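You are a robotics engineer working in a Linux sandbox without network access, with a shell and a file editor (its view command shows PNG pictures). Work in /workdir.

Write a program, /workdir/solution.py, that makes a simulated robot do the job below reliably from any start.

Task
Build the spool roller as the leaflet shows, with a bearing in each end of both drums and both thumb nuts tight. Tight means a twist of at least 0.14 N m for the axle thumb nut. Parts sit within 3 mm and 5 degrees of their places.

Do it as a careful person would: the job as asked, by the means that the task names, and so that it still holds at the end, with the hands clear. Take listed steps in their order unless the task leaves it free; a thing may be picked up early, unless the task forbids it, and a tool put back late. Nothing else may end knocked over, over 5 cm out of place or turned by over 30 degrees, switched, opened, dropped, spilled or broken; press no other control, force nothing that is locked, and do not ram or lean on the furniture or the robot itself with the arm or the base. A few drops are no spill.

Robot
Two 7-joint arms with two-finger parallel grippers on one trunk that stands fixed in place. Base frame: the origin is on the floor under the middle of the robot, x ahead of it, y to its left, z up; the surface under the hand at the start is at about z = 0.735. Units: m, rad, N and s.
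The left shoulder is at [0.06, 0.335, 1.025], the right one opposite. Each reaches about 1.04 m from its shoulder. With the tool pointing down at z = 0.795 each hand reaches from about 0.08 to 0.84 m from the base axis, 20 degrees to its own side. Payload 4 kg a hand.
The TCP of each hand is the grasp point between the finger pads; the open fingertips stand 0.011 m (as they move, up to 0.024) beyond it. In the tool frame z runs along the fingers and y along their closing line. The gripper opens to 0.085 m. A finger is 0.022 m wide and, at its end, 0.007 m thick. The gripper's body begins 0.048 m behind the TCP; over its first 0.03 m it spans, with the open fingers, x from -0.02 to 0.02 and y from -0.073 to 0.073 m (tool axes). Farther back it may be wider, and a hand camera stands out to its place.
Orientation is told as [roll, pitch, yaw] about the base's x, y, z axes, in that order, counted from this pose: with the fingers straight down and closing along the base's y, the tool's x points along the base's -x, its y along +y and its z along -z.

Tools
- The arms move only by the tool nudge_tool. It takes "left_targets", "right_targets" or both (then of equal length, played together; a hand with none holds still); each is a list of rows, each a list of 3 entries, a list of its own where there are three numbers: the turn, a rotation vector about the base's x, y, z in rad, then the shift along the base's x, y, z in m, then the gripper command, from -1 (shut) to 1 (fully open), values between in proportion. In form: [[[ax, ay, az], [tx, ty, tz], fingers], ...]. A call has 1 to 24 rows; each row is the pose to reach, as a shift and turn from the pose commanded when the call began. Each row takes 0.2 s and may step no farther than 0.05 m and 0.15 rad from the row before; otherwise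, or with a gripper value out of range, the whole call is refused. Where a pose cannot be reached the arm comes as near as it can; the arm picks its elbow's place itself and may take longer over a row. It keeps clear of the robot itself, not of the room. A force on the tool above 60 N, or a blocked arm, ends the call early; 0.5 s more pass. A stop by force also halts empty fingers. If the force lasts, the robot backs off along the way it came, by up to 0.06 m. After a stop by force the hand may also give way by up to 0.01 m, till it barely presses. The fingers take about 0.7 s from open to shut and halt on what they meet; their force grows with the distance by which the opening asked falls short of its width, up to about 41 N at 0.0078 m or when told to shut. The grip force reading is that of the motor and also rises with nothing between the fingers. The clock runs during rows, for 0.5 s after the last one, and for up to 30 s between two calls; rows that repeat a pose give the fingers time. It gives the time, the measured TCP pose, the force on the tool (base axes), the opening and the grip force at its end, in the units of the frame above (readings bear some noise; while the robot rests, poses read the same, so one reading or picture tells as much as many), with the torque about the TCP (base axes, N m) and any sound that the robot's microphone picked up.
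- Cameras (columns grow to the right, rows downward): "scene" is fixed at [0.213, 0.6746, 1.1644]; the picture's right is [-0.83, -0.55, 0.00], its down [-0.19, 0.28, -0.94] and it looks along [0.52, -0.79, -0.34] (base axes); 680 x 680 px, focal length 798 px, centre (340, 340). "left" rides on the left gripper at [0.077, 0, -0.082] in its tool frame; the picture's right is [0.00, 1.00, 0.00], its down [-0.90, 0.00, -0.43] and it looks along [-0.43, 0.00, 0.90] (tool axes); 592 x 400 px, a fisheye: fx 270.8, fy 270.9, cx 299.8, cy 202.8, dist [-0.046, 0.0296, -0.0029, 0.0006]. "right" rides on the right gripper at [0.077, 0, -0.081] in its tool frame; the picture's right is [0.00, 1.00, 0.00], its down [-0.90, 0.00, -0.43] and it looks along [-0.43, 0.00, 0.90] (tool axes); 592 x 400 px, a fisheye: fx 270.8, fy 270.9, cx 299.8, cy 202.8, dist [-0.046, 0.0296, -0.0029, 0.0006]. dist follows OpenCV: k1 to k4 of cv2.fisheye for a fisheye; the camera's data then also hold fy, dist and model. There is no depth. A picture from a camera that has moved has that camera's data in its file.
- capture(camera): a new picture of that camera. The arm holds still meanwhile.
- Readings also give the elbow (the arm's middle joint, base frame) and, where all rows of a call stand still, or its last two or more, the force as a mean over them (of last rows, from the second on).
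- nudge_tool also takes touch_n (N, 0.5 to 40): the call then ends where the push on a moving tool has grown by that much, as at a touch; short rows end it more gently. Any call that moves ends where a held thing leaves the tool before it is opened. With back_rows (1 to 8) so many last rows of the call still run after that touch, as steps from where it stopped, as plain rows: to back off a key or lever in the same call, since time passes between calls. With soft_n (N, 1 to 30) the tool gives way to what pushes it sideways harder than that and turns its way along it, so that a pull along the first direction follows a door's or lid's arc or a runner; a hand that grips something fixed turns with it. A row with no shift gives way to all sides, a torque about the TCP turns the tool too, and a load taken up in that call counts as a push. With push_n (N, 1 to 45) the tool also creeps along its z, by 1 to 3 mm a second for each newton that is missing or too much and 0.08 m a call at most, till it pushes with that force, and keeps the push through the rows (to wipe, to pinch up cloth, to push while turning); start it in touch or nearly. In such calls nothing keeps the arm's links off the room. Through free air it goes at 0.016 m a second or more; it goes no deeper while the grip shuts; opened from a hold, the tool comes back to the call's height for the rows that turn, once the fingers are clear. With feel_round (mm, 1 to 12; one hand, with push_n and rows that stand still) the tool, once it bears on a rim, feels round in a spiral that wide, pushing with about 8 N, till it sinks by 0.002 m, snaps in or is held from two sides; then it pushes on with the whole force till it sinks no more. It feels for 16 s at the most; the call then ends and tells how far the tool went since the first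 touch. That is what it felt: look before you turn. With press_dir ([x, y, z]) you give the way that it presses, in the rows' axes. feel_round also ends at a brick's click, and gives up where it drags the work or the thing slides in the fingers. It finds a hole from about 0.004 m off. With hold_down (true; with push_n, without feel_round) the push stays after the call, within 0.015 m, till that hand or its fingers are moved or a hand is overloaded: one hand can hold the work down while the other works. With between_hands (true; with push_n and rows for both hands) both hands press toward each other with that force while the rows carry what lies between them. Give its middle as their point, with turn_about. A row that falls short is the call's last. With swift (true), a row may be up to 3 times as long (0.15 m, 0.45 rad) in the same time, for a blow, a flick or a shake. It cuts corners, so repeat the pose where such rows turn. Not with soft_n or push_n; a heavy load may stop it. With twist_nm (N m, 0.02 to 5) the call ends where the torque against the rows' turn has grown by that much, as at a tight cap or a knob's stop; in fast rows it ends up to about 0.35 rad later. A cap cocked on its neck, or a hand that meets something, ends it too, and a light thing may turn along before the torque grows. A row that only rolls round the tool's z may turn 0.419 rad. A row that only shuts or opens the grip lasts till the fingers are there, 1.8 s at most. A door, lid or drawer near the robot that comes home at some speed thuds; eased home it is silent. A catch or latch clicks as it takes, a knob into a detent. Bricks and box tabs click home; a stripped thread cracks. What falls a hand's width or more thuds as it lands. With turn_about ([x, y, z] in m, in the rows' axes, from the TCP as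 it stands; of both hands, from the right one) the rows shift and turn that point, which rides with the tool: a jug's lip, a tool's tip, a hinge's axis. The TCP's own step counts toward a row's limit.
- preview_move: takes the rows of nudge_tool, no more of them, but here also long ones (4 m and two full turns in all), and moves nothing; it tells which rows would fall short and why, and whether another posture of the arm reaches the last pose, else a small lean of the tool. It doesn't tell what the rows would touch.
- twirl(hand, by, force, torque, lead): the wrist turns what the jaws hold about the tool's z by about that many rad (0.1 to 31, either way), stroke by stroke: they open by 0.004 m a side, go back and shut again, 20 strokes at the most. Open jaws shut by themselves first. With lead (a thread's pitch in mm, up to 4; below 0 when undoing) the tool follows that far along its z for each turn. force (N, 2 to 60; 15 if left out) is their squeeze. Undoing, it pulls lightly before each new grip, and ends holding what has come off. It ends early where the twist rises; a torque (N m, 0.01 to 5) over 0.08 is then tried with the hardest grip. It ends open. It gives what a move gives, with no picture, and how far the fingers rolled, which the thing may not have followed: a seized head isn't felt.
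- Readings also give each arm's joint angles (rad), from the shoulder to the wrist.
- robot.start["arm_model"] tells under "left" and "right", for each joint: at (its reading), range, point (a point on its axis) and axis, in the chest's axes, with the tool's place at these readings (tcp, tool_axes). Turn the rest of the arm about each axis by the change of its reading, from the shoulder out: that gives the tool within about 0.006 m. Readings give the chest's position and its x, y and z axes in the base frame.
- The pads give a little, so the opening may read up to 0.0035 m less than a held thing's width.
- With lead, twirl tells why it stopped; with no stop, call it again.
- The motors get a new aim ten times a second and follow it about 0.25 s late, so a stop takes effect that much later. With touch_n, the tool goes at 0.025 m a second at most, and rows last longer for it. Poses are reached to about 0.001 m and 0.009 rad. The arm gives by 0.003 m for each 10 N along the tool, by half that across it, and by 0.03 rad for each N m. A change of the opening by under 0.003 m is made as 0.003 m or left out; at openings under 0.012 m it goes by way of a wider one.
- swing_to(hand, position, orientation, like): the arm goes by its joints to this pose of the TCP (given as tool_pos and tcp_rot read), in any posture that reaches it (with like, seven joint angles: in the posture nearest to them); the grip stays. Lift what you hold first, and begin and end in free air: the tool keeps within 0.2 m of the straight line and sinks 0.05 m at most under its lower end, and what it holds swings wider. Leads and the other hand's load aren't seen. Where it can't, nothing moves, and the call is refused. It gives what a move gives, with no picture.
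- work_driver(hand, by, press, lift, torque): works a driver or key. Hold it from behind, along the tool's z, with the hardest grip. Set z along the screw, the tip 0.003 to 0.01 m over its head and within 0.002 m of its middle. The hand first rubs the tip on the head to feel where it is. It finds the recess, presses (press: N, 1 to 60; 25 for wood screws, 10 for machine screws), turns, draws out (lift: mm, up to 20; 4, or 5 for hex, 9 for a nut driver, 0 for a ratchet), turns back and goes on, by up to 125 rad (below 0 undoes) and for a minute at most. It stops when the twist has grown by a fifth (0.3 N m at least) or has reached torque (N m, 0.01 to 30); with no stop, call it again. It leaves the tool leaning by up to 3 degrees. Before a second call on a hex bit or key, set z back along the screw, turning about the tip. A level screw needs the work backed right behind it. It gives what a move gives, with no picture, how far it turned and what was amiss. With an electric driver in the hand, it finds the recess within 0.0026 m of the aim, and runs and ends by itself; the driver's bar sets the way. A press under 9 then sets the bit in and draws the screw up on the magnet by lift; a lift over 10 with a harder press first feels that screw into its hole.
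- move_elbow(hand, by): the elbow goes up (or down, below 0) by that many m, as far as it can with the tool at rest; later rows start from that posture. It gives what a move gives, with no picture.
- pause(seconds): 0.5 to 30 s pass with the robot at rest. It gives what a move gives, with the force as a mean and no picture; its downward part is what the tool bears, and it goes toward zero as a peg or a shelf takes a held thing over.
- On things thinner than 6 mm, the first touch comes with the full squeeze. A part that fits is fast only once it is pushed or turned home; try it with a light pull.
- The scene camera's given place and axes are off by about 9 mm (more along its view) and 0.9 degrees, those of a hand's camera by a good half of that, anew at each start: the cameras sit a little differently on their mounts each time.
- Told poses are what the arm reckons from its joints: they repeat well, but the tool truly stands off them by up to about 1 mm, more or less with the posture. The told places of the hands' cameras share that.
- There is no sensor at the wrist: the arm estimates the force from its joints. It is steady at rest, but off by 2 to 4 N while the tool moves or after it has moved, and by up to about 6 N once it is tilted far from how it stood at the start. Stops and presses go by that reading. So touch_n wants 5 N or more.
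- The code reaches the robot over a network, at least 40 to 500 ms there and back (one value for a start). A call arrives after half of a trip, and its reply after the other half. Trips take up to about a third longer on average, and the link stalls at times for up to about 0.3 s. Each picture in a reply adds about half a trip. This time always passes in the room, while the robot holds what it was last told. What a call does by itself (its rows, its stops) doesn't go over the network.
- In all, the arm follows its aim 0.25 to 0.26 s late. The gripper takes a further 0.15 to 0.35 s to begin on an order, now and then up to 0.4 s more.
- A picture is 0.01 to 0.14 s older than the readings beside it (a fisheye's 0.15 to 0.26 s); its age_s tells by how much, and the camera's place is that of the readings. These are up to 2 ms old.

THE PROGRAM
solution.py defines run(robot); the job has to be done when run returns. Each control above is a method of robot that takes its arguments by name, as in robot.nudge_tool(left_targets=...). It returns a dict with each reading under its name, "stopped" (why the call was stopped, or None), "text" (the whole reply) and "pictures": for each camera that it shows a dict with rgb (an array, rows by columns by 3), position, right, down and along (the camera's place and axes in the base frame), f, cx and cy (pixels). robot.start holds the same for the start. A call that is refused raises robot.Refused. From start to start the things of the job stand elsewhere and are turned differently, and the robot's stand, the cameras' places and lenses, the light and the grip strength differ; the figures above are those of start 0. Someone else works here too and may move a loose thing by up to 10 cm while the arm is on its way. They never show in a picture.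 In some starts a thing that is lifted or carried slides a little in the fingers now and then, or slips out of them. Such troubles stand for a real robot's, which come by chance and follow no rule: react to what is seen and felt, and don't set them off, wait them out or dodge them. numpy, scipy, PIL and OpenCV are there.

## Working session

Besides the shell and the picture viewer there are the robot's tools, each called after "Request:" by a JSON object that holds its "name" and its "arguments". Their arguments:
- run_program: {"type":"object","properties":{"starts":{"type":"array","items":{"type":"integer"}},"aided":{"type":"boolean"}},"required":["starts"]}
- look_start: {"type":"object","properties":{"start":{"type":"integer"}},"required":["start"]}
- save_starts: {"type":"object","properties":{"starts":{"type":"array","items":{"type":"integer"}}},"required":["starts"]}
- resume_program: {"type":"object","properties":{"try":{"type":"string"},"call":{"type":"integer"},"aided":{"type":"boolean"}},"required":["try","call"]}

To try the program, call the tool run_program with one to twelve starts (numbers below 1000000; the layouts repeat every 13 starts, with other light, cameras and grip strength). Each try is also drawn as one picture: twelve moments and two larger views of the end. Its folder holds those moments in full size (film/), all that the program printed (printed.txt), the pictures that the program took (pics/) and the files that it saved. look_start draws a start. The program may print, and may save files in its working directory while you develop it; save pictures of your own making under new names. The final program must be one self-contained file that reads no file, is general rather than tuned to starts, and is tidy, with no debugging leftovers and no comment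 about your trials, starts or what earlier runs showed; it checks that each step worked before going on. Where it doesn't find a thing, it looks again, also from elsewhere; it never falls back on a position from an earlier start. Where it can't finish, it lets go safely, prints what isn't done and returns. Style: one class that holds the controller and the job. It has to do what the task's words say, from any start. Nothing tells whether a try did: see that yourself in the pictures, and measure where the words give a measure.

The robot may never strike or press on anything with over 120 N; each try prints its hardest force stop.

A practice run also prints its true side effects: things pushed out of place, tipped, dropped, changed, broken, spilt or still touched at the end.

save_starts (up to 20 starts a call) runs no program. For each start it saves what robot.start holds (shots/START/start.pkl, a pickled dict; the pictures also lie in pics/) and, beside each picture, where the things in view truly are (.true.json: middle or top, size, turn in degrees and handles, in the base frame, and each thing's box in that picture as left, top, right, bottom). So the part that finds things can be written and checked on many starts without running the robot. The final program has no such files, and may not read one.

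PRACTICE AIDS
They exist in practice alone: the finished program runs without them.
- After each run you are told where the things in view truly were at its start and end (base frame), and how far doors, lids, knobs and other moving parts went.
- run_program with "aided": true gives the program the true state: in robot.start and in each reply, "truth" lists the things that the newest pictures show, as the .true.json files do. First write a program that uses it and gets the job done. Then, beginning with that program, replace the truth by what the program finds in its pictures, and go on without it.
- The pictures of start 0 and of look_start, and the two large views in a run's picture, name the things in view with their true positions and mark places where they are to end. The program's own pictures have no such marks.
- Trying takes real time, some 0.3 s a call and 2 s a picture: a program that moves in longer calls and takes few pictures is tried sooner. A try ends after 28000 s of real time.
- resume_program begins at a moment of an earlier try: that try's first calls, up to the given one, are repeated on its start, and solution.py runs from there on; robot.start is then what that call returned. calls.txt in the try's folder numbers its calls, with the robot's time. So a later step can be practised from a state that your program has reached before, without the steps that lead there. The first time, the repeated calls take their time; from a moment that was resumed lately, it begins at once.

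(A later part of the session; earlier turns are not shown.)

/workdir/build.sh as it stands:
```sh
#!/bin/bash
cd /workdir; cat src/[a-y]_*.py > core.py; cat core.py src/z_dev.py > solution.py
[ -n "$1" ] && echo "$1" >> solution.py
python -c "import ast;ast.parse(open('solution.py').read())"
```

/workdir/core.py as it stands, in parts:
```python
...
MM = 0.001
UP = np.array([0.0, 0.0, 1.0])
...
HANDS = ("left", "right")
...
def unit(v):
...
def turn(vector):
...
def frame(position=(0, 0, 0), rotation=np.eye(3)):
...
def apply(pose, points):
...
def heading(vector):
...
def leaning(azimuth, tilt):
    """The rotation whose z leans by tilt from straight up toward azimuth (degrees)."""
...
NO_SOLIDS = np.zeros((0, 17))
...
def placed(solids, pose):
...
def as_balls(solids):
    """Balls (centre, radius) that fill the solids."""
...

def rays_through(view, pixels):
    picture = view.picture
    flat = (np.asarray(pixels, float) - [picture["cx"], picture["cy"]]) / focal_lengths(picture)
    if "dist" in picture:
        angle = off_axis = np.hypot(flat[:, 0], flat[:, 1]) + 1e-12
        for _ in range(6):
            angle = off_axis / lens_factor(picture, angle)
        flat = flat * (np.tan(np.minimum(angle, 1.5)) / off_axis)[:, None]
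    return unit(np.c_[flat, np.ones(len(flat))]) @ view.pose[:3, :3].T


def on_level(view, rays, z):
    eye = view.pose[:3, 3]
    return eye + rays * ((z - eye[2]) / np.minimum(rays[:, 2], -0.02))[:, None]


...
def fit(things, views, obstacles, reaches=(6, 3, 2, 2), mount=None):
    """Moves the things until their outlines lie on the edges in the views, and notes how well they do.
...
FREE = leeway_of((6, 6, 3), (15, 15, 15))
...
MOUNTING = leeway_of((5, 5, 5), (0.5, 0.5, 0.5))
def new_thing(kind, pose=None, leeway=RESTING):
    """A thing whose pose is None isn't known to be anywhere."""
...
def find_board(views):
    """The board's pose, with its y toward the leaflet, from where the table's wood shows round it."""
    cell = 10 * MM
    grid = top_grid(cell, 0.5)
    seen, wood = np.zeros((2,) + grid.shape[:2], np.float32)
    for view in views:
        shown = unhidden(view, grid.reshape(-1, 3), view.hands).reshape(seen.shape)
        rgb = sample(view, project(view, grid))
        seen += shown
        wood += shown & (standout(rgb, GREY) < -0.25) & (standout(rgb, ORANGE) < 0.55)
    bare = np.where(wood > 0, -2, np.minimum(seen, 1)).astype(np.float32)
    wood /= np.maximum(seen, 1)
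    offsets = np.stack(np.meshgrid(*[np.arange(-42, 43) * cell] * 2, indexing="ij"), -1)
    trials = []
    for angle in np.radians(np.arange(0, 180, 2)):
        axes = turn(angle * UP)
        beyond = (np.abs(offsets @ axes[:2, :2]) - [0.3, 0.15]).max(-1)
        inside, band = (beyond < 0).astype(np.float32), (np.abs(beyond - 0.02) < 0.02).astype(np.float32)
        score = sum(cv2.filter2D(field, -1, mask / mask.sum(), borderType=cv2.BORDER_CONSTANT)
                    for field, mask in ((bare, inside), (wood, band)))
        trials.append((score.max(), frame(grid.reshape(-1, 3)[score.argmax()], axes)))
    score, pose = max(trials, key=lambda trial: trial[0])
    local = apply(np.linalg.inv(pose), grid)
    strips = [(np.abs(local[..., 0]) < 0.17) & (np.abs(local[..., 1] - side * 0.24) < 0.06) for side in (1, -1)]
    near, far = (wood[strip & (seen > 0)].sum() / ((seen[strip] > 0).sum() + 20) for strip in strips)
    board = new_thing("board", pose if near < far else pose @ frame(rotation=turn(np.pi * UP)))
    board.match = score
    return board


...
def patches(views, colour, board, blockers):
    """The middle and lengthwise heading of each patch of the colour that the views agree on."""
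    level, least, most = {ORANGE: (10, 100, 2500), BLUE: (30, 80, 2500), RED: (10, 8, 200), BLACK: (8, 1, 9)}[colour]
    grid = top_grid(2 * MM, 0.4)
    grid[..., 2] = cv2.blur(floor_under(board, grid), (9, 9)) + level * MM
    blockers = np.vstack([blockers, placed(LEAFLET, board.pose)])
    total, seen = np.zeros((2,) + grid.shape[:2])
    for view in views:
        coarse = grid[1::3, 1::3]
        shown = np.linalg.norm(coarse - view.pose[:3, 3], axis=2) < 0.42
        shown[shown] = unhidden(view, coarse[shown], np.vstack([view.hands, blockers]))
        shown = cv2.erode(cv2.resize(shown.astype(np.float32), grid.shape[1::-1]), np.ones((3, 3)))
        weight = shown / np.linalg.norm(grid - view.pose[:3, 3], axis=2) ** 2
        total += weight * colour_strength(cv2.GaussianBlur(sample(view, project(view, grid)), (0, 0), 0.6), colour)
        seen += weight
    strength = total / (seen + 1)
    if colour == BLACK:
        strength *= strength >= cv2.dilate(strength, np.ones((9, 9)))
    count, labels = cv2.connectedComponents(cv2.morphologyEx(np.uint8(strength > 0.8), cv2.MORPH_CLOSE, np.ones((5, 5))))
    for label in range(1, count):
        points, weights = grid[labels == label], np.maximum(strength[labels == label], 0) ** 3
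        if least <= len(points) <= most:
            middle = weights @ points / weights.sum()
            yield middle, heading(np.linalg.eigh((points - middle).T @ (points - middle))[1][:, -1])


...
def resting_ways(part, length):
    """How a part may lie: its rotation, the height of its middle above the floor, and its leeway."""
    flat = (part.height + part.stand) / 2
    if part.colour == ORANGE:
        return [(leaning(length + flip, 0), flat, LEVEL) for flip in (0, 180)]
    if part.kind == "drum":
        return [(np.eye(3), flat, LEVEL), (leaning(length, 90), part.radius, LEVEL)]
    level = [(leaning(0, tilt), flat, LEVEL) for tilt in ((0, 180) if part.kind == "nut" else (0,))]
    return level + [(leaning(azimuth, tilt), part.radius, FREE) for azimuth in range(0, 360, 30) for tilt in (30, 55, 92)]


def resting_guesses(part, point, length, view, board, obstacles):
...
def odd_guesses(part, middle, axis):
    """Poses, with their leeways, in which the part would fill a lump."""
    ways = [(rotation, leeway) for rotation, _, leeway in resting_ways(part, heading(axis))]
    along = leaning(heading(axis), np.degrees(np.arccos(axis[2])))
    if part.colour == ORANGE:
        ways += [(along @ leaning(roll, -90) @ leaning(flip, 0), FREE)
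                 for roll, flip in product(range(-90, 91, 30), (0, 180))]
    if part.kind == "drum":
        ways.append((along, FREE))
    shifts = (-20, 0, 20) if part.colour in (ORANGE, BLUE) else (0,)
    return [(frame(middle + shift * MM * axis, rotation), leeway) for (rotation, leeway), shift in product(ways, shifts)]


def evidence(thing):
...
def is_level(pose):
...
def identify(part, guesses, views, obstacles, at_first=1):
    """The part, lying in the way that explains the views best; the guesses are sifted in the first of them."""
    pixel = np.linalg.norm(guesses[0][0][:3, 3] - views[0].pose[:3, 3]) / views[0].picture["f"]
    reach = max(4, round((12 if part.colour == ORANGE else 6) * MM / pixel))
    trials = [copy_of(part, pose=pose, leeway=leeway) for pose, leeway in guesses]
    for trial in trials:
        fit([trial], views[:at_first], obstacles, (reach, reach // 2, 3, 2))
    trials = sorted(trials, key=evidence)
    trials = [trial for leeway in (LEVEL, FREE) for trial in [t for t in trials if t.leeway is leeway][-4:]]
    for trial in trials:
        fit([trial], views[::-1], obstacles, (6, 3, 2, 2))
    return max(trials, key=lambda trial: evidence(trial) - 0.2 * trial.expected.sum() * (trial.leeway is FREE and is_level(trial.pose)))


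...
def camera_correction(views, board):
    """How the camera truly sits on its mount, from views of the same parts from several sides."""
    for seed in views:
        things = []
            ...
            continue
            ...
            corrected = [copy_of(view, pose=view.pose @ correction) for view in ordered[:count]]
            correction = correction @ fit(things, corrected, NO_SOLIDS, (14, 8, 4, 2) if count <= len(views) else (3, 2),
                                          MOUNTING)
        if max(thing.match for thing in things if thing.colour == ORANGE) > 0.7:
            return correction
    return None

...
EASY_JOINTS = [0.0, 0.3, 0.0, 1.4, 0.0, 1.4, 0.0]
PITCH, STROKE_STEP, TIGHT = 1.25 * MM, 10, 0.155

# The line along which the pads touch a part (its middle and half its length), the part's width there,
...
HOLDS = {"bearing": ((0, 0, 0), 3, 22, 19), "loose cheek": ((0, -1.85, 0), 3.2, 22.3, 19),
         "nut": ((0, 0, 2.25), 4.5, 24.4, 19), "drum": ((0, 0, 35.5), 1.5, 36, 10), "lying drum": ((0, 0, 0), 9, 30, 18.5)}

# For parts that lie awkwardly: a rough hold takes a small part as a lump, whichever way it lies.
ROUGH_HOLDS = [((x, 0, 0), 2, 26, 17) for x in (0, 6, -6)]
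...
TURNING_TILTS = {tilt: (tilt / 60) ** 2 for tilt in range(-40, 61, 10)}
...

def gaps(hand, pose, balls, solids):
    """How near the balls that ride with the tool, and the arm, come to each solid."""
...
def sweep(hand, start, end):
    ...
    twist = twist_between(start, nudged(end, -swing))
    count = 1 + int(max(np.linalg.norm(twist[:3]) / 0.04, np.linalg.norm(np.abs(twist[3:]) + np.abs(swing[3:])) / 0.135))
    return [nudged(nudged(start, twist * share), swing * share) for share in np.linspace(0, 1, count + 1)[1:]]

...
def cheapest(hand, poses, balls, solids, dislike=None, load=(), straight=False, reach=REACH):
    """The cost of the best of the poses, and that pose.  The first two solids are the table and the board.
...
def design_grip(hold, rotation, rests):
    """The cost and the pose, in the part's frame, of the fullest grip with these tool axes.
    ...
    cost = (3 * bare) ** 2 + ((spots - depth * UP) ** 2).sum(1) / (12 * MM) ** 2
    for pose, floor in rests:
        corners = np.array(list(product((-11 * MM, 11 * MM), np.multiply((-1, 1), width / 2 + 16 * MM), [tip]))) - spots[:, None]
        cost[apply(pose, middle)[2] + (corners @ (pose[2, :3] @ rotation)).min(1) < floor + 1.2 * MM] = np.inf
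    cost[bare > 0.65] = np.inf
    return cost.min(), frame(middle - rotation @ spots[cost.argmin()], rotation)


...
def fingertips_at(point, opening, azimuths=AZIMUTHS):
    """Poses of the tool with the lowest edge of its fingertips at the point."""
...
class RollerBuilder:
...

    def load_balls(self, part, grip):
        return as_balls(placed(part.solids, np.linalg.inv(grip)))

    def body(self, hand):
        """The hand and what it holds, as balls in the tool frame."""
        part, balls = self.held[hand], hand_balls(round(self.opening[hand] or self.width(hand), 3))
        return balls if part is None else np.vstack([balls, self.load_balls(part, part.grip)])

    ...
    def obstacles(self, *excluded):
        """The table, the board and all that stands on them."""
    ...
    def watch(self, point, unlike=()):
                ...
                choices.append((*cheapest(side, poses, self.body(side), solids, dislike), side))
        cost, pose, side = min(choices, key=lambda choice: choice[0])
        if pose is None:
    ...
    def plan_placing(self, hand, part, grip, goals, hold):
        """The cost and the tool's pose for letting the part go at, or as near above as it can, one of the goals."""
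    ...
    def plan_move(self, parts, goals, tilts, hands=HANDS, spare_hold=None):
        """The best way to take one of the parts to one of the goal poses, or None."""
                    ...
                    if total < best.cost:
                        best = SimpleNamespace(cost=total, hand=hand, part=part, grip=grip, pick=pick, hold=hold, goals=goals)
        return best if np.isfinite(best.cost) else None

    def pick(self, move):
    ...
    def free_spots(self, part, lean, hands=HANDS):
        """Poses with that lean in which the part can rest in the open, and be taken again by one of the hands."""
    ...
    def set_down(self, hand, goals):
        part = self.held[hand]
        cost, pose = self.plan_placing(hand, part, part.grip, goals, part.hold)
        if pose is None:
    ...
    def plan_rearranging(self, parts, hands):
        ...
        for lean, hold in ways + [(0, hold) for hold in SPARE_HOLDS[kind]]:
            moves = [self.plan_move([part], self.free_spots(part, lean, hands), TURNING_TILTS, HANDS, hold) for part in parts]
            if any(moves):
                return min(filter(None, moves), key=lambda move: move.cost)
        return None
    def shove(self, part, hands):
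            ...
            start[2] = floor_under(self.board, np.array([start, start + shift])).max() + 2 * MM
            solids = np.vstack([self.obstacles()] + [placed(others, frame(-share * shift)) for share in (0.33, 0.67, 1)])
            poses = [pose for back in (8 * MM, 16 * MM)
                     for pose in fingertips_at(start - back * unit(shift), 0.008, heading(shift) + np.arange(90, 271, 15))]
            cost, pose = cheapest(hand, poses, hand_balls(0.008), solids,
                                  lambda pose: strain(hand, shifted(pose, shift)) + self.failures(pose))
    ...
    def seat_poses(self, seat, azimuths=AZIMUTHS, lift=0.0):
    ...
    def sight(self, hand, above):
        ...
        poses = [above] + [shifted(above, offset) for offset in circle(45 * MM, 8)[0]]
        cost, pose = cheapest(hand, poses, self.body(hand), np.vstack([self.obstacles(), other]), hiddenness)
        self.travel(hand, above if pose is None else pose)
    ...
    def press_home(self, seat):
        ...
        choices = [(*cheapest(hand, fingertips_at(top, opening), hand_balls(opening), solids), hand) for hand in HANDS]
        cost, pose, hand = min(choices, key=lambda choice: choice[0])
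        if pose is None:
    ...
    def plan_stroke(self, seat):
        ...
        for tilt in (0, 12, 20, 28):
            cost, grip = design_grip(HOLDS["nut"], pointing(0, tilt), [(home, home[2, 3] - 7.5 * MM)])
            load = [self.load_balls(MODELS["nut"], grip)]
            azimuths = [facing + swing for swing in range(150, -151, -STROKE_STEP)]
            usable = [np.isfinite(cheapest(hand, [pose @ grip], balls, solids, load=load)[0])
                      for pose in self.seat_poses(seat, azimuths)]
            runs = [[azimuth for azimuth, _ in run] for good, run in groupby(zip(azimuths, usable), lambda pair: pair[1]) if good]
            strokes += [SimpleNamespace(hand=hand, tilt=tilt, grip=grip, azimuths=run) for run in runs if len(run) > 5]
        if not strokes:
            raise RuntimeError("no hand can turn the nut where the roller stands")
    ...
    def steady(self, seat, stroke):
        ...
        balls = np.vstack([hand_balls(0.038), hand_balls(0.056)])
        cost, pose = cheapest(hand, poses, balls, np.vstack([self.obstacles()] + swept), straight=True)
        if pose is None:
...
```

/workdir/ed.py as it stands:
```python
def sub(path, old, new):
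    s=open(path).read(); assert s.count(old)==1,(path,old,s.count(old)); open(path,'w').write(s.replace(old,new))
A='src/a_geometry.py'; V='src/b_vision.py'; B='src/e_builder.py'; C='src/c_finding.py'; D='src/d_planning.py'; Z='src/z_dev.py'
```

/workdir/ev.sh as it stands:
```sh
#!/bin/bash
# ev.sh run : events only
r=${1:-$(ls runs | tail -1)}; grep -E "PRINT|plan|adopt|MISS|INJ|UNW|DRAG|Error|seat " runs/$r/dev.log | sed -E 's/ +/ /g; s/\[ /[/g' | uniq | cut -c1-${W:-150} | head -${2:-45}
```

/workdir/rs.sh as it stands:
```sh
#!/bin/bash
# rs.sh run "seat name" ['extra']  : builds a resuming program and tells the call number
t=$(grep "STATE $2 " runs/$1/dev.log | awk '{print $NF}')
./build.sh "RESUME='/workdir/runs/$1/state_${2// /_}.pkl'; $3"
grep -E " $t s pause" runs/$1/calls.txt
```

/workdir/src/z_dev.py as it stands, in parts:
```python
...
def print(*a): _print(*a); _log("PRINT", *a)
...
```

```bash
cd /workdir; cp -r src src_bak3; cat > t43.py <<'EOF'
from ed import *
sub(C, '''    count, labels = cv2.connectedComponents(cv2.morphologyEx(np.uint8(strength > 0.8), cv2.MORPH_CLOSE, np.ones((5, 5))))
''', '''    mask = cv2.morphologyEx(np.uint8(strength > 0.8), cv2.MORPH_CLOSE, np.ones((5, 5)))
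    count, labels = cv2.connectedComponents(mask)
''')
sub(C, '''    return level + [(leaning(azimuth, tilt), part.radius, FREE) for azimuth in range(0, 360, 30) for tilt in (30, 55, 92)]
''', '''    return level + [(leaning(azimuth, tilt), part.radius, FREE)
                    for azimuth, tilt in product(range(0, 360, 30), (30, 55, 92))]
''')
sub(C, '''    return [(frame(middle + shift * MM * axis, rotation), leeway) for (rotation, leeway), shift in product(ways, shifts)]
''', '''    return [(frame(middle + shift * MM * axis, rotation), leeway)
            for (rotation, leeway), shift in product(ways, shifts)]
''')
sub(C, '''    """The part, lying in the way that explains the views best; the guesses are sifted in the first of them."""
''', '''    """The part, lying in the way that explains the views best; the guesses are sifted in the first of them."""
    def merit(trial):
        needlessly_free = trial.leeway is FREE and is_level(trial.pose)
        return evidence(trial) - 0.2 * trial.expected.sum() * needlessly_free

''')
sub(C, '''    return max(trials, key=lambda trial: evidence(trial) - 0.2 * trial.expected.sum() * (trial.leeway is FREE and is_level(trial.pose)))
''', '''    return max(trials, key=merit)
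''')
sub(C, '''            correction = correction @ fit(things, corrected, NO_SOLIDS, (14, 8, 4, 2) if count <= len(views) else (3, 2),
                                          MOUNTING)
''', '''            reaches = (14, 8, 4, 2) if count <= len(views) else (3, 2)
            correction = correction @ fit(things, corrected, NO_SOLIDS, reaches, MOUNTING)
''')
sub(D, '''         "nut": ((0, 0, 2.25), 4.5, 24.4, 19), "drum": ((0, 0, 35.5), 1.5, 36, 10), "lying drum": ((0, 0, 0), 9, 30, 18.5)}
''', '''         "nut": ((0, 0, 2.25), 4.5, 24.4, 19), "drum": ((0, 0, 35.5), 1.5, 36, 10),
         "lying drum": ((0, 0, 0), 9, 30, 18.5)}
''')
sub(D, '''    count = 1 + int(max(np.linalg.norm(twist[:3]) / 0.04, np.linalg.norm(np.abs(twist[3:]) + np.abs(swing[3:])) / 0.135))
''', '''    angle = np.linalg.norm(np.abs(twist[3:]) + np.abs(swing[3:]))
    count = 1 + int(max(np.linalg.norm(twist[:3]) / 0.04, angle / 0.135))
''')
sub(D, '''    for pose, floor in rests:
        corners = np.array(list(product((-11 * MM, 11 * MM), np.multiply((-1, 1), width / 2 + 16 * MM), [tip]))) - spots[:, None]
        cost[apply(pose, middle)[2] + (corners @ (pose[2, :3] @ rotation)).min(1) < floor + 1.2 * MM] = np.inf
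''', '''    corners = np.array(list(product((-11 * MM, 11 * MM), np.multiply((-1, 1), width / 2 + 16 * MM), [tip])))
    for pose, floor in rests:
        lowest = apply(pose, middle)[2] + ((corners - spots[:, None]) @ (pose[2, :3] @ rotation)).min(1)
        cost[lowest < floor + 1.2 * MM] = np.inf
''')
sub(D, '''PITCH, STROKE_STEP, TIGHT = 1.25 * MM, 10, 0.155
''', '''PITCH = 1.25 * MM
STROKE_STEP = 10  # Degrees that a nut is turned in one row.
TIGHT = 0.155  # N m: what a nut has to bear, with a margin for the readings' noise.
''')
sub(B, '''                        best = SimpleNamespace(cost=total, hand=hand, part=part, grip=grip, pick=pick, hold=hold, goals=goals)
''', '''                        best = SimpleNamespace(cost=total, hand=hand, part=part, grip=grip, pick=pick, hold=hold,
                                               goals=goals)
''')
sub(B, '''            moves = [self.plan_move([part], self.free_spots(part, lean, hands), TURNING_TILTS, HANDS, hold) for part in parts]
''', '''            moves = [self.plan_move([part], self.free_spots(part, lean, hands), TURNING_TILTS, HANDS, hold)
                     for part in parts]
''')
sub(B, '''            solids = np.vstack([self.obstacles()] + [placed(others, frame(-share * shift)) for share in (0.33, 0.67, 1)])
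            poses = [pose for back in (8 * MM, 16 * MM)
                     for pose in fingertips_at(start - back * unit(shift), 0.008, heading(shift) + np.arange(90, 271, 15))]
''', '''            passed = [placed(others, frame(-share * shift)) for share in (0.33, 0.67, 1)]
            solids, azimuths = np.vstack([self.obstacles()] + passed), heading(shift) + np.arange(90, 271, 15)
            poses = [pose for back in (8 * MM, 16 * MM)
                     for pose in fingertips_at(start - back * unit(shift), 0.008, azimuths)]
''')
sub(B, '''            runs = [[azimuth for azimuth, _ in run] for good, run in groupby(zip(azimuths, usable), lambda pair: pair[1]) if good]
            strokes += [SimpleNamespace(hand=hand, tilt=tilt, grip=grip, azimuths=run) for run in runs if len(run) > 5]
''', '''            arcs = [list(arc) for good, arc in groupby(azimuths, usable.get) if good]
            strokes += [SimpleNamespace(hand=hand, tilt=tilt, grip=grip, azimuths=arc) for arc in arcs if len(arc) > 5]
''')
sub(B, '''            usable = [np.isfinite(cheapest(hand, [pose @ grip], balls, solids, load=load)[0])
                      for pose in self.seat_poses(seat, azimuths)]
''', '''            usable = {azimuth: np.isfinite(cheapest(hand, [pose @ grip], balls, solids, load=load)[0])
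                      for azimuth, pose in zip(azimuths, self.seat_poses(seat, azimuths))}
''')
sub(C, '''    near, far = (wood[strip & (seen > 0)].sum() / ((seen[strip] > 0).sum() + 20) for strip in strips)
    board = new_thing("board", pose if near < far else pose @ frame(rotation=turn(np.pi * UP)))
''', '''    ahead, behind = (wood[strip & (seen > 0)].sum() / ((seen[strip] > 0).sum() + 20) for strip in strips)
    board = new_thing("board", pose if ahead < behind else pose @ frame(rotation=turn(np.pi * UP)))
''')
EOF
python t43.py; ./build.sh; awk 'length>120{print FILENAME": "FNR": "length}' core.py; python -m pyflakes core.py 2>&1 | head; python - <<'EOF'
import ast,re
s=open('/workdir/core.py').read(); t=ast.parse(s)
names=set()
for n in ast.walk(t):
    if isinstance(n,(ast.FunctionDef,ast.ClassDef)): names.add(n.name)
for n in t.body:
    if isinstance(n,ast.Assign):
        for x in ast.walk(n):
            if isinstance(x,ast.Name) and isinstance(x.ctx,ast.Store): names.add(x.id)
print([n for n in names if len(re.findall(r'\b'+n+r'\b',s))<2])
# unused locals / args
for f in ast.walk(t):
    if isinstance(f,ast.FunctionDef):
        st={x.id for x in ast.walk(f) if isinstance(x,ast.Name) and isinstance(x.ctx,ast.Store)}|{a.arg for a in f.args.args}
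        ld={x.id for x in ast.walk(f) if isinstance(x,ast.Name) and isinstance(x.ctx,ast.Load)}
        if st-ld-{'_'}: print(f.name,st-ld-{'_'})
EOF
grep -n "board.match\|\.match" core.py
```

```text
python3.13: No module named pyflakes
['__init__', 'rays_through', 'run']
load_balls {'self'}
watch {'cost'}
forget {'self'}
set_down {'cost'}
fitting_pose {'cost'}
sight {'cost'}
press_home {'cost'}
plan_stroke {'cost'}
steady {'cost'}
482:            thing.pose, thing.expected, thing.matched = nudged(start, twist), count[:, 0], count[:, 1]
483:            thing.match = thing.matched.sum() / (thing.expected.sum() + 5)
549:    board.match = score
657:    return thing.matched.sum() - 0.5 * thing.expected.sum()
715:    expected, matched = (counts[:, [STEEL, RED, BLUE]].sum() for counts in (thing.expected, thing.matched))
716:    return (thing.match > 0.5 and evidence(thing) > 5 and (expected < 15 or matched > 0.3 * expected)
721:    return (thing.matched.sum(1) > 8).sum() > 1
754:        if max(thing.match for thing in things if thing.colour == ORANGE) > 0.7:
1152:        if trial.match < 0.45 and trial.expected.sum() > 10:
1163:        best = down if down.pose[2, 3] < part.pose[2, 3] - 1.8 * MM and down.match > 0.95 * across.match else across
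1164:        if best.match < 0.35:
1219:            if roller.match > 0.45:
1224:            if best.match > 0.5:
```

```bash
cd /workdir; grep -l rays_through *.py src/*.py; cat > t44.py <<'EOF'
from ed import *
import re
s=open(V).read()
a=s.index('def rays_through'); b=s.index('def on_level')
open('lib_rays.txt','w').write(s[a:b])
open(V,'w').write(s[:a]+s[b:])
sub(C, '''    score, pose = max(trials, key=lambda trial: trial[0])
''','''    _, pose = max(trials, key=lambda trial: trial[0])
''')
sub(C, '''    board = new_thing("board", pose if ahead < behind else pose @ frame(rotation=turn(np.pi * UP)))
    board.match = score
    return board
''','''    return new_thing("board", pose if ahead < behind else pose @ frame(rotation=turn(np.pi * UP)))
''')
sub(B,'cost, pose, side = min(choices','_, pose, side = min(choices')
sub(B,'cost, pose, hand = min(choices','_, pose, hand = min(choices')
s=open(B).read()
s=s.replace('cost, pose = self.plan_placing(','_, pose = self.plan_placing(')
s=s.replace('cost, pose = cheapest(hand, poses, self.body(hand), np.vstack([self.obstacles(), other])','_, pose = cheapest(hand, poses, self.body(hand), np.vstack([self.obstacles(), other])')
s=s.replace('cost, grip = design_grip(HOLDS["nut"]','_, grip = design_grip(HOLDS["nut"]')
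s=s.replace('cost, pose = cheapest(hand, poses, balls, np.vstack([self.obstacles()] + swept)','_, pose = cheapest(hand, poses, balls, np.vstack([self.obstacles()] + swept)')
# load_balls needs no state
s=s.replace('''    def load_balls(self, part, grip):
        return as_balls(placed(part.solids, np.linalg.inv(grip)))

''','').replace('self.load_balls(','load_balls(')
open(B,'w').write(s)
sub(D,'''def gaps(hand, pose, balls, solids):''','''def load_balls(part, grip):
    """A held part as balls in the tool frame."""
    return as_balls(placed(part.solids, np.linalg.inv(grip)))


def gaps(hand, pose, balls, solids):''')
EOF
python t44.py; ./build.sh; awk 'length>120{print FILENAME": "FNR": "length}' core.py; grep -n "load_balls" core.py src/z_dev.py; python - <<'EOF'
import ast,re,builtins
s=open('/workdir/core.py').read(); t=ast.parse(s)
import importlib.util,symtable
spec=importlib.util.spec_from_file_location('core','/workdir/core.py'); m=importlib.util.module_from_spec(spec); spec.loader.exec_module(m)
def walk(tab):
    for sym in tab.get_symbols():
        if sym.is_global() and sym.is_referenced() and not hasattr(m,sym.get_name()) and not hasattr(builtins,sym.get_name()): print('undefined',tab.get_name(),sym.get_name())
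    for c in tab.get_children(): walk(c)
walk(symtable.symtable(s,'core','exec'))
for f in ast.walk(t):
    if isinstance(f,ast.FunctionDef):
        st={x.id for x in ast.walk(f) if isinstance(x,ast.Name) and isinstance(x.ctx,ast.Store)}|{a.arg for a in f.args.args}
        ld={x.id for x in ast.walk(f) if isinstance(x,ast.Name) and isinstance(x.ctx,ast.Load)}
        if st-ld-{'_'}: print(f.name,st-ld-{'_'})
print(len(s.splitlines()))
EOF
./rs.sh 030_start103 "upper bearing 1" 'DROPS=("bearing","loose cheek","nut"); SEED=5; NEAR=0; CHANCE=0.55'
```

```text
core.py
dv.py
solution.py
src/b_vision.py
core.py:813:def load_balls(part, grip):
core.py:1023:        return balls if part is None else np.vstack([balls, load_balls(part, part.grip)])
core.py:1291:                                [load_balls(part, grip)], reach=FULL_REACH if part is self.held[hand] else REACH)
core.py:1318:                                           [load_balls(part, grip)])
core.py:1572:            load = [load_balls(MODELS["nut"], grip)]
undefined top x
undefined top colour
undefined top hand
undefined top tilt
forget {'self'}
1756
137 313.5 s pause
```

Request:
{"name": "resume_program", "arguments": {"try": "030_start103", "call": 137, "aided": true}}

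```text
start 103: the program ran to its end; ended at 1050 s after 296 calls; force stops 0; side effects: none; picture: runs/032_start103/film.png
truly, at the start (base frame, m): drum bearing middle [0.635, 0.155, 0.756], turned -90.0 degrees; roller drum middle [0.814, 0.18, 0.783], turned 11.0 degrees; drum bearing middle [0.655, 0.215, 0.756], turned -90.0 degrees; drum bearing middle [0.635, -0.115, 0.756], turned -90.0 degrees; roller drum middle [0.602, -0.26, 0.783], turned -59.0 degrees; drum bearing middle [0.655, -0.175, 0.756], turned -90.0 degrees; loose cheek middle [0.786, 0.02, 0.758], turned -90.0 degrees; axle thumb nut middle [0.575, 0.184, 0.753], turned -144.0 degrees; axle thumb nut middle [0.596, -0.049, 0.753], turned -39.0 degrees; axle cheek middle [0.666, 0.02, 0.794], turned -90.0 degrees; spool roller kit board middle [0.705, 0.02, 0.746], turned -90.0 degrees
truly, at the end (base frame, m): roller drum middle [0.671, 0.071, 0.791], turned 10.0 degrees; drum bearing middle [0.687, 0.015, 0.754], turned -94.0 degrees; drum bearing middle [0.671, 0.071, 0.825], turned -69.0 degrees; roller drum middle [0.672, -0.029, 0.791], turned -61.0 degrees; loose cheek middle [0.786, 0.02, 0.758], turned -90.0 degrees; axle thumb nut middle [0.575, 0.184, 0.753], turned -144.0 degrees; axle thumb nut middle [0.596, -0.049, 0.753], turned -39.0 degrees; axle cheek middle [0.667, 0.021, 0.794], turned -90.0 degrees; spool roller kit board middle [0.705, 0.02, 0.746], turned -90.0 degrees
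upper bearing 1: the bearing slipped out of the left hand
upper bearing 1: the bearing slipped out of the right hand
upper bearing 1: in place
upper bearing 2: the bearing slipped out of the left hand
upper bearing 2: no hand can reach the bearing
upper bearing 2: no hand can reach the bearing
upper bearing 2: no hand can reach the bearing
upper bearing 2: no hand can reach the bearing
upper bearing 2: no hand can reach the bearing
upper bearing 2: no hand can reach the bearing
upper bearing 2: no hand can reach the bearing
gave up on the upper bearing 2
Not done: upper bearing 2, loose cheek, thumb nut 1, thumb nut 2
```

```bash
cd /workdir; W=190 ./ev.sh 032_start103 70; ls runs/032_start103/film
```

```text
 plan 2.9s to lean 0 bearing left cost 5.02 [0.6267 -0.1073 0.7731] az -45 tilt 37 point [-1. 0. 20.]
 INJECTED DROP at [0.6267 -0.1073 0.8858] az -45 tilt 37 share 0.00
PRINT upper bearing 1: the bearing slipped out of the left hand
 adopt axle cheek match 0.93 at [0.6712 0.0205 0.7495] lean 0.0 yaw -89.7 TRUE err [0.2 -0.5 -0. ] tilt 0 yaw -90.0
 seat None bearing match 0.24 at [0.6708 0.0715 0.8239] lean 0.0 yaw -89.6 moved [-0. 0. -1.6] [0. -0. 0.] TRUE err [-0.2 0.5 67.9] tilt 0 yaw -90.0
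 seat None bearing match 0.05 at [0.6719 -0.0299 0.8246] lean 0.0 yaw -89.8 moved [0. 0. -0.9] [0. -0. 0.] TRUE err [-0.1 -0.9 68.6] tilt 0 yaw -89.0
 adopt bearing match 0.93 at [0.6364 -0.0538 0.7495] lean 0.0 yaw 0.0 TRUE err [-0.6 0.2 0.5] tilt 0 yaw -91.0
 plan 0.9s to lean 0 bearing right cost 6.74 [0.6297 -0.0577 0.7731] az 30 tilt 37 point [-8. 0. 23.5]
PRINT upper bearing 1: the bearing slipped out of the right hand
 adopt axle cheek match 0.93 at [0.6714 0.0204 0.7495] lean 0.0 yaw -89.7 TRUE err [0.4 -0.6 -0. ] tilt 0 yaw -90.0
 adopt loose cheek match 0.88 at [0.7906 0.0196 0.7585] lean 0.0 yaw -90.0 TRUE err [0.6 -0.4 0.5] tilt 0 yaw -90.0
 adopt bearing match 0.93 at [0.6547 0.215 0.7565] lean 0.0 yaw 0.0 TRUE err [-0.3 -0. 0.5] tilt 0 yaw -90.0
 adopt nut match 0.91 at [0.596 -0.0488 0.753 ] lean 0.0 yaw -3.7 TRUE err [0. 0.2 0. ] tilt 0 yaw -39.0
 adopt nut match 0.91 at [0.5752 0.1839 0.753 ] lean 0.0 yaw -3.1 TRUE err [0.2 -0.1 0. ] tilt 0 yaw -144.0
 seat None bearing match 0.25 at [0.6707 0.0715 0.8241] lean 0.0 yaw -89.6 moved [-0. 0. -1.4] [0. -0. 0.] TRUE err [-0.3 0.5 68.1] tilt 0 yaw -90.0
 seat None bearing match 0.06 at [0.6715 -0.0293 0.8252] lean 0.0 yaw -89.9 moved [-0. -0. -0.3] [0. -0. 0.] TRUE err [-0.5 -0.3 69.2] tilt 0 yaw -89.0
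 adopt bearing match 0.95 at [0.6443 -0.0516 0.7557] lean 28.5 yaw -176.6 TRUE err [-0.7 0.4 1.7] tilt 30 yaw -51.0
 plan 0.0s to lean 0 None
 plan 2.3s to lean 0 bearing right cost 3.76 [0.6383 -0.0522 0.7754] az 40 tilt 9 point [2. 0. 20.5]
 adopt bearing match 0.94 at [0.4785 -0.0608 0.7385] lean 0.0 yaw 0.0 TRUE err [-0.5 0.2 0.5] tilt 0 yaw -66.0
 plan 1.3s to lean 0 bearing left cost 5.84 [0.4795 -0.0624 0.7623] az -60 tilt 15 point [-8. 0. 22.5]
 seat True bearing match 0.86 at [0.6716 0.0697 0.8256] lean 0.0 yaw -89.9 moved [-0. 0. 0.] [-0. -0. -0.] TRUE err [0.6 -1.3 0.6] tilt 0 yaw -69.0
PRINT upper bearing 1: in place
 plan 1.6s to lean 0 bearing left cost 6.65 [0.6468 0.2229 0.7731] az -45 tilt 37 point [-1. 0. 20.]
 INJECTED DROP at [0.6693 0.0869 0.8858] az -45 tilt 37 share 0.65
PRINT upper bearing 2: the bearing slipped out of the left hand
 adopt axle cheek match 0.94 at [0.6714 0.0213 0.7495] lean 0.0 yaw -89.7 TRUE err [0.4 0.2 -0. ] tilt 0 yaw -90.0
 seat None bearing match 0.24 at [0.6713 -0.0276 0.824 ] lean 0.0 yaw -89.7 moved [0. -0. -1.5] [0. 0. -0.] TRUE err [-0.7 1.4 68. ] tilt 0 yaw -89.0
 UNWIND left [1.682, 0.96, 1.379, 1.944, 2.0, -0.569, -2.969]
 UNWOUND [0.47 0.3002 1.1504] az 0 tilt -0 [0.063, 0.236, -0.009, 1.253, 0.003, 1.653, -0.073] None
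 adopt bearing match 0.86 at [0.6872 0.015 0.7554] lean 24.7 yaw -0.1 TRUE err [0.2 -0. 1.4] tilt 26 yaw -94.0
 plan 0.0s to lean 0 None
 plan 0.7s to lean 0 None
 plan 0.0s to lean 180 None
 plan 1.1s to lean 90 None
 plan 1.6s to lean 0 ROUGH None
 DRAG bearing [0.6872 0.015 0.7554]
PRINT upper bearing 2: no hand can reach the bearing
 adopt axle cheek match 0.95 at [0.6715 0.0209 0.7495] lean 0.0 yaw -89.7 TRUE err [0.5 -0.1 -0. ] tilt 0 yaw -90.0
 adopt loose cheek match 0.86 at [0.791 0.0196 0.7585] lean 0.0 yaw -90.0 TRUE err [1. -0.4 0.5] tilt 0 yaw -90.0
 adopt bearing match 0.86 at [0.6872 0.0154 0.7541] lean 25.6 yaw -0.0 TRUE err [0.2 0.4 0.1] tilt 26 yaw -94.0
 adopt nut match 0.93 at [0.596 -0.0488 0.753 ] lean 0.0 yaw -2.9 TRUE err [0. 0.2 0. ] tilt 0 yaw -39.0
 adopt nut match 0.92 at [0.5749 0.1839 0.753 ] lean 0.0 yaw 1.0 TRUE err [-0.1 -0.1 0. ] tilt 0 yaw -144.0
 plan 0.0s to lean 0 None
 plan 0.8s to lean 0 None
 plan 0.0s to lean 180 None
 plan 1.2s to lean 90 None
 plan 2.6s to lean 0 ROUGH None
 plan 2.8s to lean 0 ROUGH None
 plan 2.5s to lean 0 ROUGH None
 DRAG bearing [0.6872 0.0154 0.7541]
PRINT upper bearing 2: no hand can reach the bearing
 plan 0.0s to lean 0 None
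 plan 0.6s to lean 0 None
 plan 0.0s to lean 180 None
 plan 1.0s to lean 90 None
 plan 2.3s to lean 0 ROUGH None
 plan 2.2s to lean 0 ROUGH None
 plan 2.3s to lean 0 ROUGH None
 DRAG bearing [0.6872 0.0154 0.7541]
PRINT upper bearing 2: no hand can reach the bearing
 plan 0.0s to lean 0 None
 plan 0.4s to lean 0 None
 plan 0.0s to lean 180 None
 plan 0.7s to lean 90 None
 plan 1.7s to lean 0 ROUGH None
 plan 1.5s to lean 0 ROUGH None
 plan 1.6s to lean 0 ROUGH None
 DRAG bearing [0.6872 0.0154 0.7541]
PRINT upper bearing 2: no hand can reach the bearing
00_0s.png
01_42s.png
02_66s.png
03_137s.png
04_180s.png
05_256s.png
06_322s.png
07_448s.png
08_564s.png
09_773s.png
10_909s.png
11_1050s.png
```

View /workdir/runs/032_start103/film.png

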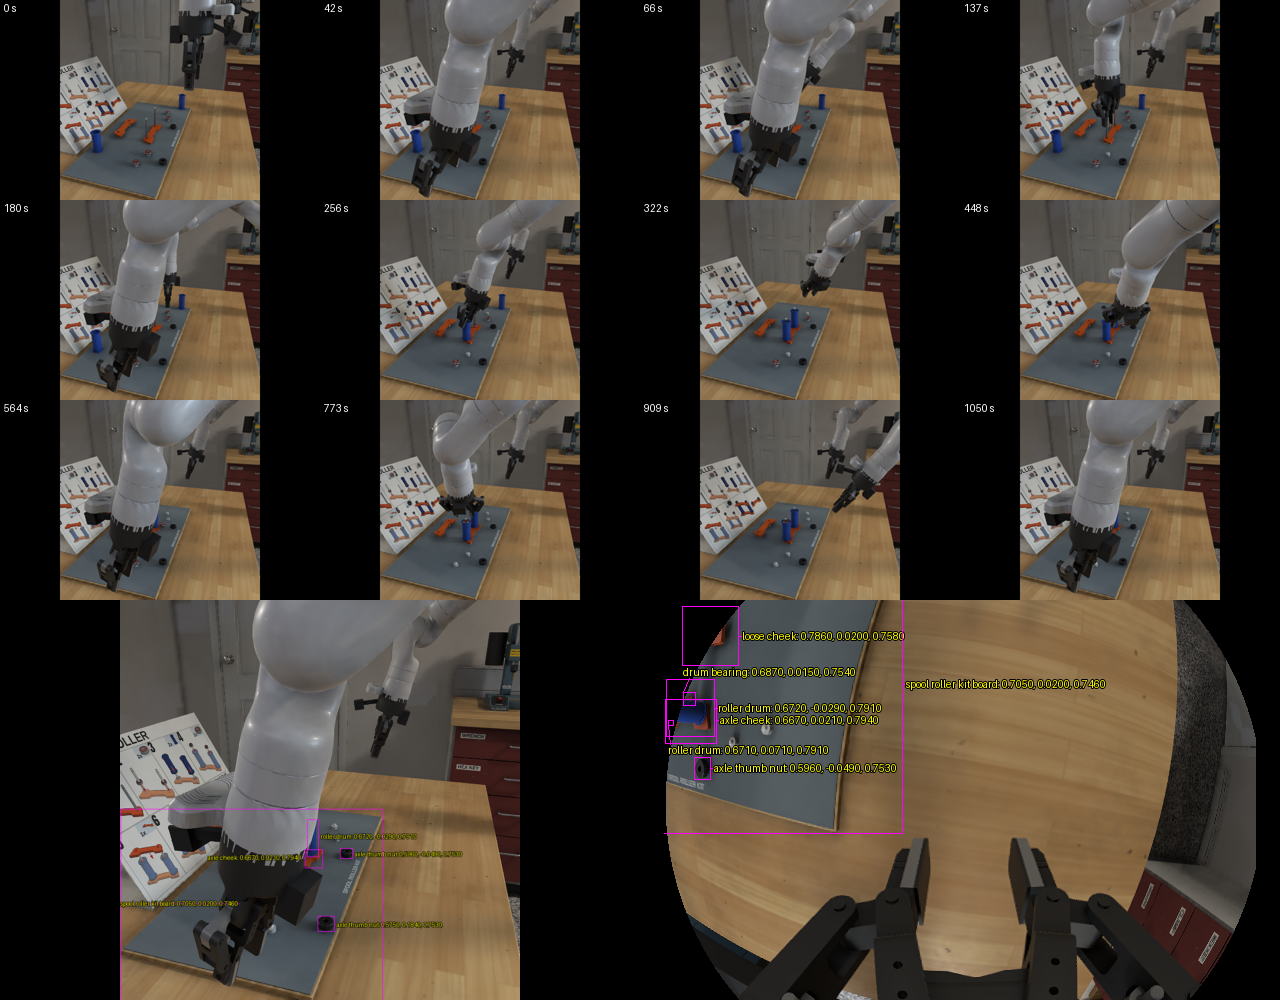

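```bash
cd /workdir; cat slips.py; echo ---; for r in runs/*; do n=$(grep -c "slipped out" $r/printed.txt 2>/dev/null); i=$(grep -c INJECTED $r/dev.log 2>/dev/null); d=$(grep -c "in place" $r/printed.txt 2>/dev/null); echo -n "$(basename $r):$d/$n/$i  "; done; echo; cat t41.py; cat mock.py | head -40
```

```text
import re,glob,sys
import numpy as np
for f in sorted(glob.glob('runs/*/dev.log')):
    L=open(f).read().split('\n')
    for i,l in enumerate(L):
        m=re.match(r'PRINT .*the (.*) slipped out',l)
        if not m: continue
        inj=any('INJECTED' in x for x in L[i-3:i])
        prev=L[i-1]
        hand=l.split('the ')[-1][0]
        ps=[x for x in L[max(0,i-8):i] if re.match(r'\s+[\d.]+ \S+\s+%s \['%hand,x)]
        if not ps: continue
        p=np.array(re.search(r'\[([^\]]*)\]',ps[-1]).group(1).split(),float)
        ad=[x for x in L[i:i+200] if 'adopt '+m.group(1) in x]
        s=''
        if ad:
            q=np.array(re.search(r'at \[([^\]]*)\]',ad[0]).group(1).split(),float)
            s='-> %s d %.0f %s'%(q,np.linalg.norm((q-p)[:2])*1e3,re.search(r'lean \S+',ad[0]).group(0))
        print(f[5:17],'INJ' if inj else 'nat',m.group(1),ps[-1].split()[1],p,s)
---
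002_start10:0/0/  003_start10:0/0/  005_start10:0/0/  006_start10:0/0/  007_start10:0/0/  008_start10:0/0/  009_start10:0/0/  010_start10:0/0/  011_start10:0/0/  012_start26:0/0/  012_start27:0/0/  012_start30:0/0/  012_start32:0/0/  012_start33:0/0/  012_start37:0/0/  013_start0:6/0/0  013_start10:6/0/0  014_start13:7/0/0  014_start23:6/0/0  014_start24:6/0/0  014_start4:6/0/0  015_start13:8/0/0  015_start23:8/4/0  016_start13:9/0/0  016_start23:9/1/0  017_start13:9/0/0  017_start17:8/2/0  017_start19:9/0/0  017_start20:9/0/0  018_start17:9/4/0  018_start18:9/0/0  018_start20:8/1/0  018_start24:9/0/0  019_start18:5/5/5  019_start20:5/6/5  019_start24:9/9/9  020_start17:8/12/8  020_start18:9/9/9  020_start20:6/8/7  021_start40:9/0/0  021_start41:9/0/0  021_start42:9/0/0  021_start47:9/0/0  021_start48:9/0/0  021_start51:9/0/0  022_start47:1/0/0  023_start40:0/1/1  024_start40:0/1/1  025_start40:0/6/6  026_start40:0/2/2  027_start40:1/6/6  028_start56:1/4/4  028_start60:2/6/6  029_start60:3/6/6  030_start101:9/0/0  030_start102:9/0/0  030_start103:9/0/0  030_start104:9/0/0  030_start105:9/0/0  030_start106:9/0/0  030_start107:9/0/0  030_start108:9/0/0  031_start102:1/0/0  032_start103:1/3/2  
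"""far-edge parts: is there any first move?"""
from kin import *
import core
rng=np.random.default_rng(0); stage=sys.argv[1]; lean=int(sys.argv[2])
import mock,kin; _S=shots('018_start18'); kin.shots=lambda r:_S
for x in (0.80,0.83,0.85,0.875):
    row=[]
    for y in (0.02,0.14,0.28):
        s=''
        for az in range(0,180,30):
            b,seat=scene('x',stage); b.steps=[]
            part=[p for p in b.parts if p.kind==seat.kind][0]; b.parts=[p for p in b.parts if p.kind not in (seat.kind,'loose cheek') or p is part]; b.stands=NO_SOLIDS
            h=part.radius if lean==90 else part.height/2
            part.pose=frame((x,y,floor_under(b.board,np.r_[x,y,0])+h),leaning(az,lean))
            if clearance(part,b.obstacles(part))<-1*MM: s+='.'; continue
            s+='Y' if b.plan_rearranging([part],HANDS) else 'n'
        row.append(s)
    print(x,row)
print(b.board.pose[:3,3])
import pickle, sys, numpy as np
import core
from core import *
np.set_printoptions(suppress=True, precision=4, linewidth=200)
class _U(pickle.Unpickler):
    pass
def shots(run): return pickle.load(open(f'runs/{run}/shots.pkl','rb'))
class R:
    class Refused(Exception): pass
def builder(run, k=-1):
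    S=shots(run); s=S[k]
    r=R(); r.start=pickle.load(open('shots/0/start.pkl','rb'))
    b=RollerBuilder(r); b.board=new_thing('board', s['board'])
    b.base=s['things'][0]; b.parts=s['things'][1:]
    b.mount[s['hand']]=s['mount']
    for p in b.parts:
        if p.stand and abs(p.pose[2,3]-BOARD-p.height/2-p.stand)<1e-3: b.stands=np.vstack([b.stands,placed(STANDS[p.kind],p.pose)])
    return b,S
def ptxt(hand,T):
    if T is None: return None
    az = azimuth_of(hand, T); d = turn(np.radians(az) * UP)[:, 0]
    return "%s az %.0f tilt %.0f" % (np.round(T[:3, 3], 4), az, np.degrees(np.arctan2(T[:3, 2] @ d, -T[2, 2])))
```

```bash
cd /workdir; python slips.py | grep nat; echo ---; cat kin.py | head -90
```

```text
015_start23/ nat nut set_down [0.7277 0.1713 0.8436] -> [0.7316 0.1698 0.753 ] d 4 lean 0.0
015_start23/ nat nut set_down [0.7278 0.1704 0.7857] -> [0.7313 0.1702 0.753 ] d 4 lean 0.0
015_start23/ nat nut rise [0.7278 0.1704 0.8411] -> [0.7306 0.1696 0.753 ] d 3 lean 0.0
015_start23/ nat nut rise [0.7269 0.1705 0.8058] -> [0.7316 0.1701 0.7582] d 5 lean 89.7
016_start23/ nat nut go [0.5988 0.3928 0.9774] -> [0.8414 0.461  0.742 ] d 252 lean 180.0
017_start17/ nat nut go [0.6601 0.1169 0.9139] -> [0.6211 0.1637 0.753 ] d 61 lean 0.0
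017_start17/ nat nut rise [0.6411 0.1197 0.823 ] -> [0.6414 0.1206 0.753 ] d 1 lean 0.0
018_start17/ nat bearing rise [0.7347 0.1289 0.8728] -> [0.7503 0.1414 0.7534] d 20 lean 20.2
018_start17/ nat nut go [ 0.6018 -0.3597  0.9581] -> [0.6896 0.0528 0.753 ] d 422 lean 0.0
018_start17/ nat nut rise [0.6858 0.0553 0.8106] -> [0.6867 0.0547 0.753 ] d 1 lean 0.0
018_start17/ nat nut rise [0.6837 0.0571 0.8298] -> [0.687  0.0534 0.753 ] d 5 lean 0.0
018_start20/ nat bearing rise [ 0.6352 -0.1155  0.8447] -> [ 0.6347 -0.1158  0.7565] d 1 lean 0.0
019_start20/ nat drum go [ 0.6492 -0.0727  0.9416] -> [ 0.6102 -0.1702  0.764 ] d 105 lean 90.0
020_start17/ nat bearing rise [ 0.7328 -0.178   0.8584] -> [0.7448 0.1258 0.7565] d 304 lean 0.0
020_start17/ nat drum rise [ 0.5864 -0.293   0.9418] -> [ 0.6825 -0.1647  0.764 ] d 160 lean 90.0
020_start17/ nat drum set_down [0.6326 0.1541 0.7915] -> [0.6651 0.1021 0.764 ] d 61 lean 90.0
020_start17/ nat nut rise [0.5825 0.0234 0.8519] -> [ 0.8423 -0.2043  0.753 ] d 345 lean 0.0
020_start17/ nat nut go [0.6006 0.41   0.9803] -> [0.2704 0.4269 0.742 ] d 331 lean 0.0
020_start20/ nat drum rise [0.7554 0.2286 0.8806] -> [ 0.6511 -0.2467  0.783 ] d 487 lean 0.0
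032_start103 nat bearing rise [ 0.6297 -0.0591  0.7979] -> [0.6547 0.215  0.7565] d 275 lean 0.0
---
"""kinematic test of fetch for dropped parts"""
import sys, time, collections
from mock import *
class Kin(RollerBuilder):
    def tool(self, hand): return self.aim[hand] if hasattr(self,'aim') else RollerBuilder.tool(self,hand)
    def width(self, hand): return self.opening[hand] or (self.held[hand].hold[2]*MM if self.held[hand] is not None else 0.02)
    def follow(self, hand, poses, turning=0.14, **stops):
        if poses: self.aim[hand]=poses[-1]
        p=self.held[hand]
        if p is not None: p.pose=self.aim[hand]@np.linalg.inv(p.grip)
        return True
    def go(self, hand, pose): self.follow(hand, self.way(hand,pose))
    def travel(self, hand, pose):
        if self.steadying != OTHER[hand]: self.park(OTHER[hand])
        self.go(hand,pose)
    def look(self, hand): return None
    def measure(self, thing, view): pass
    def grasp(self, hand, width, what, slack=0): self.opening[hand]=0
    def examine(self, thing, pose, views=()):
        lean=90*round(tilt_of(pose)/90)
        if thing.kind!='nut' and lean==180: lean=0
        z=floor_under(self.board,pose[:3,3])+(thing.radius if lean==90 else thing.height/2)
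        self.steps.append('%d(%.0fmm)'%(lean,(pose[2,3]-z)*1e3))
        thing.pose=frame(np.r_[pose[:2,3],z], pose[:3,:3] if thing.colour==ORANGE else leaning(heading(pose[:3,2]),lean)); return True
def scene(run, stage):
    S=shots(run); s=S[12]
    r=R(); r.start=pickle.load(open('shots/0/start.pkl','rb'))
    b=Kin(r); b.board=new_thing('board', s['board']); b.base=copy_of(s['things'][0]); parts=[copy_of(t) for t in s['things'][1:]]
    b.workplace=b.base.pose; b.parts=parts; b.failed=[]; b.aim=dict(PARKED); b.opening={h:0.04 for h in HANDS}
    for p in parts:
        if p.stand: b.stands=np.vstack([b.stands,placed(STANDS[p.kind],p.pose)])
    for seat in b.seats:
        if seat.name==stage: break
        seat.part=[p for p in b.parts if p.kind==seat.kind][0]; b.join(seat)
    return b,seat
```

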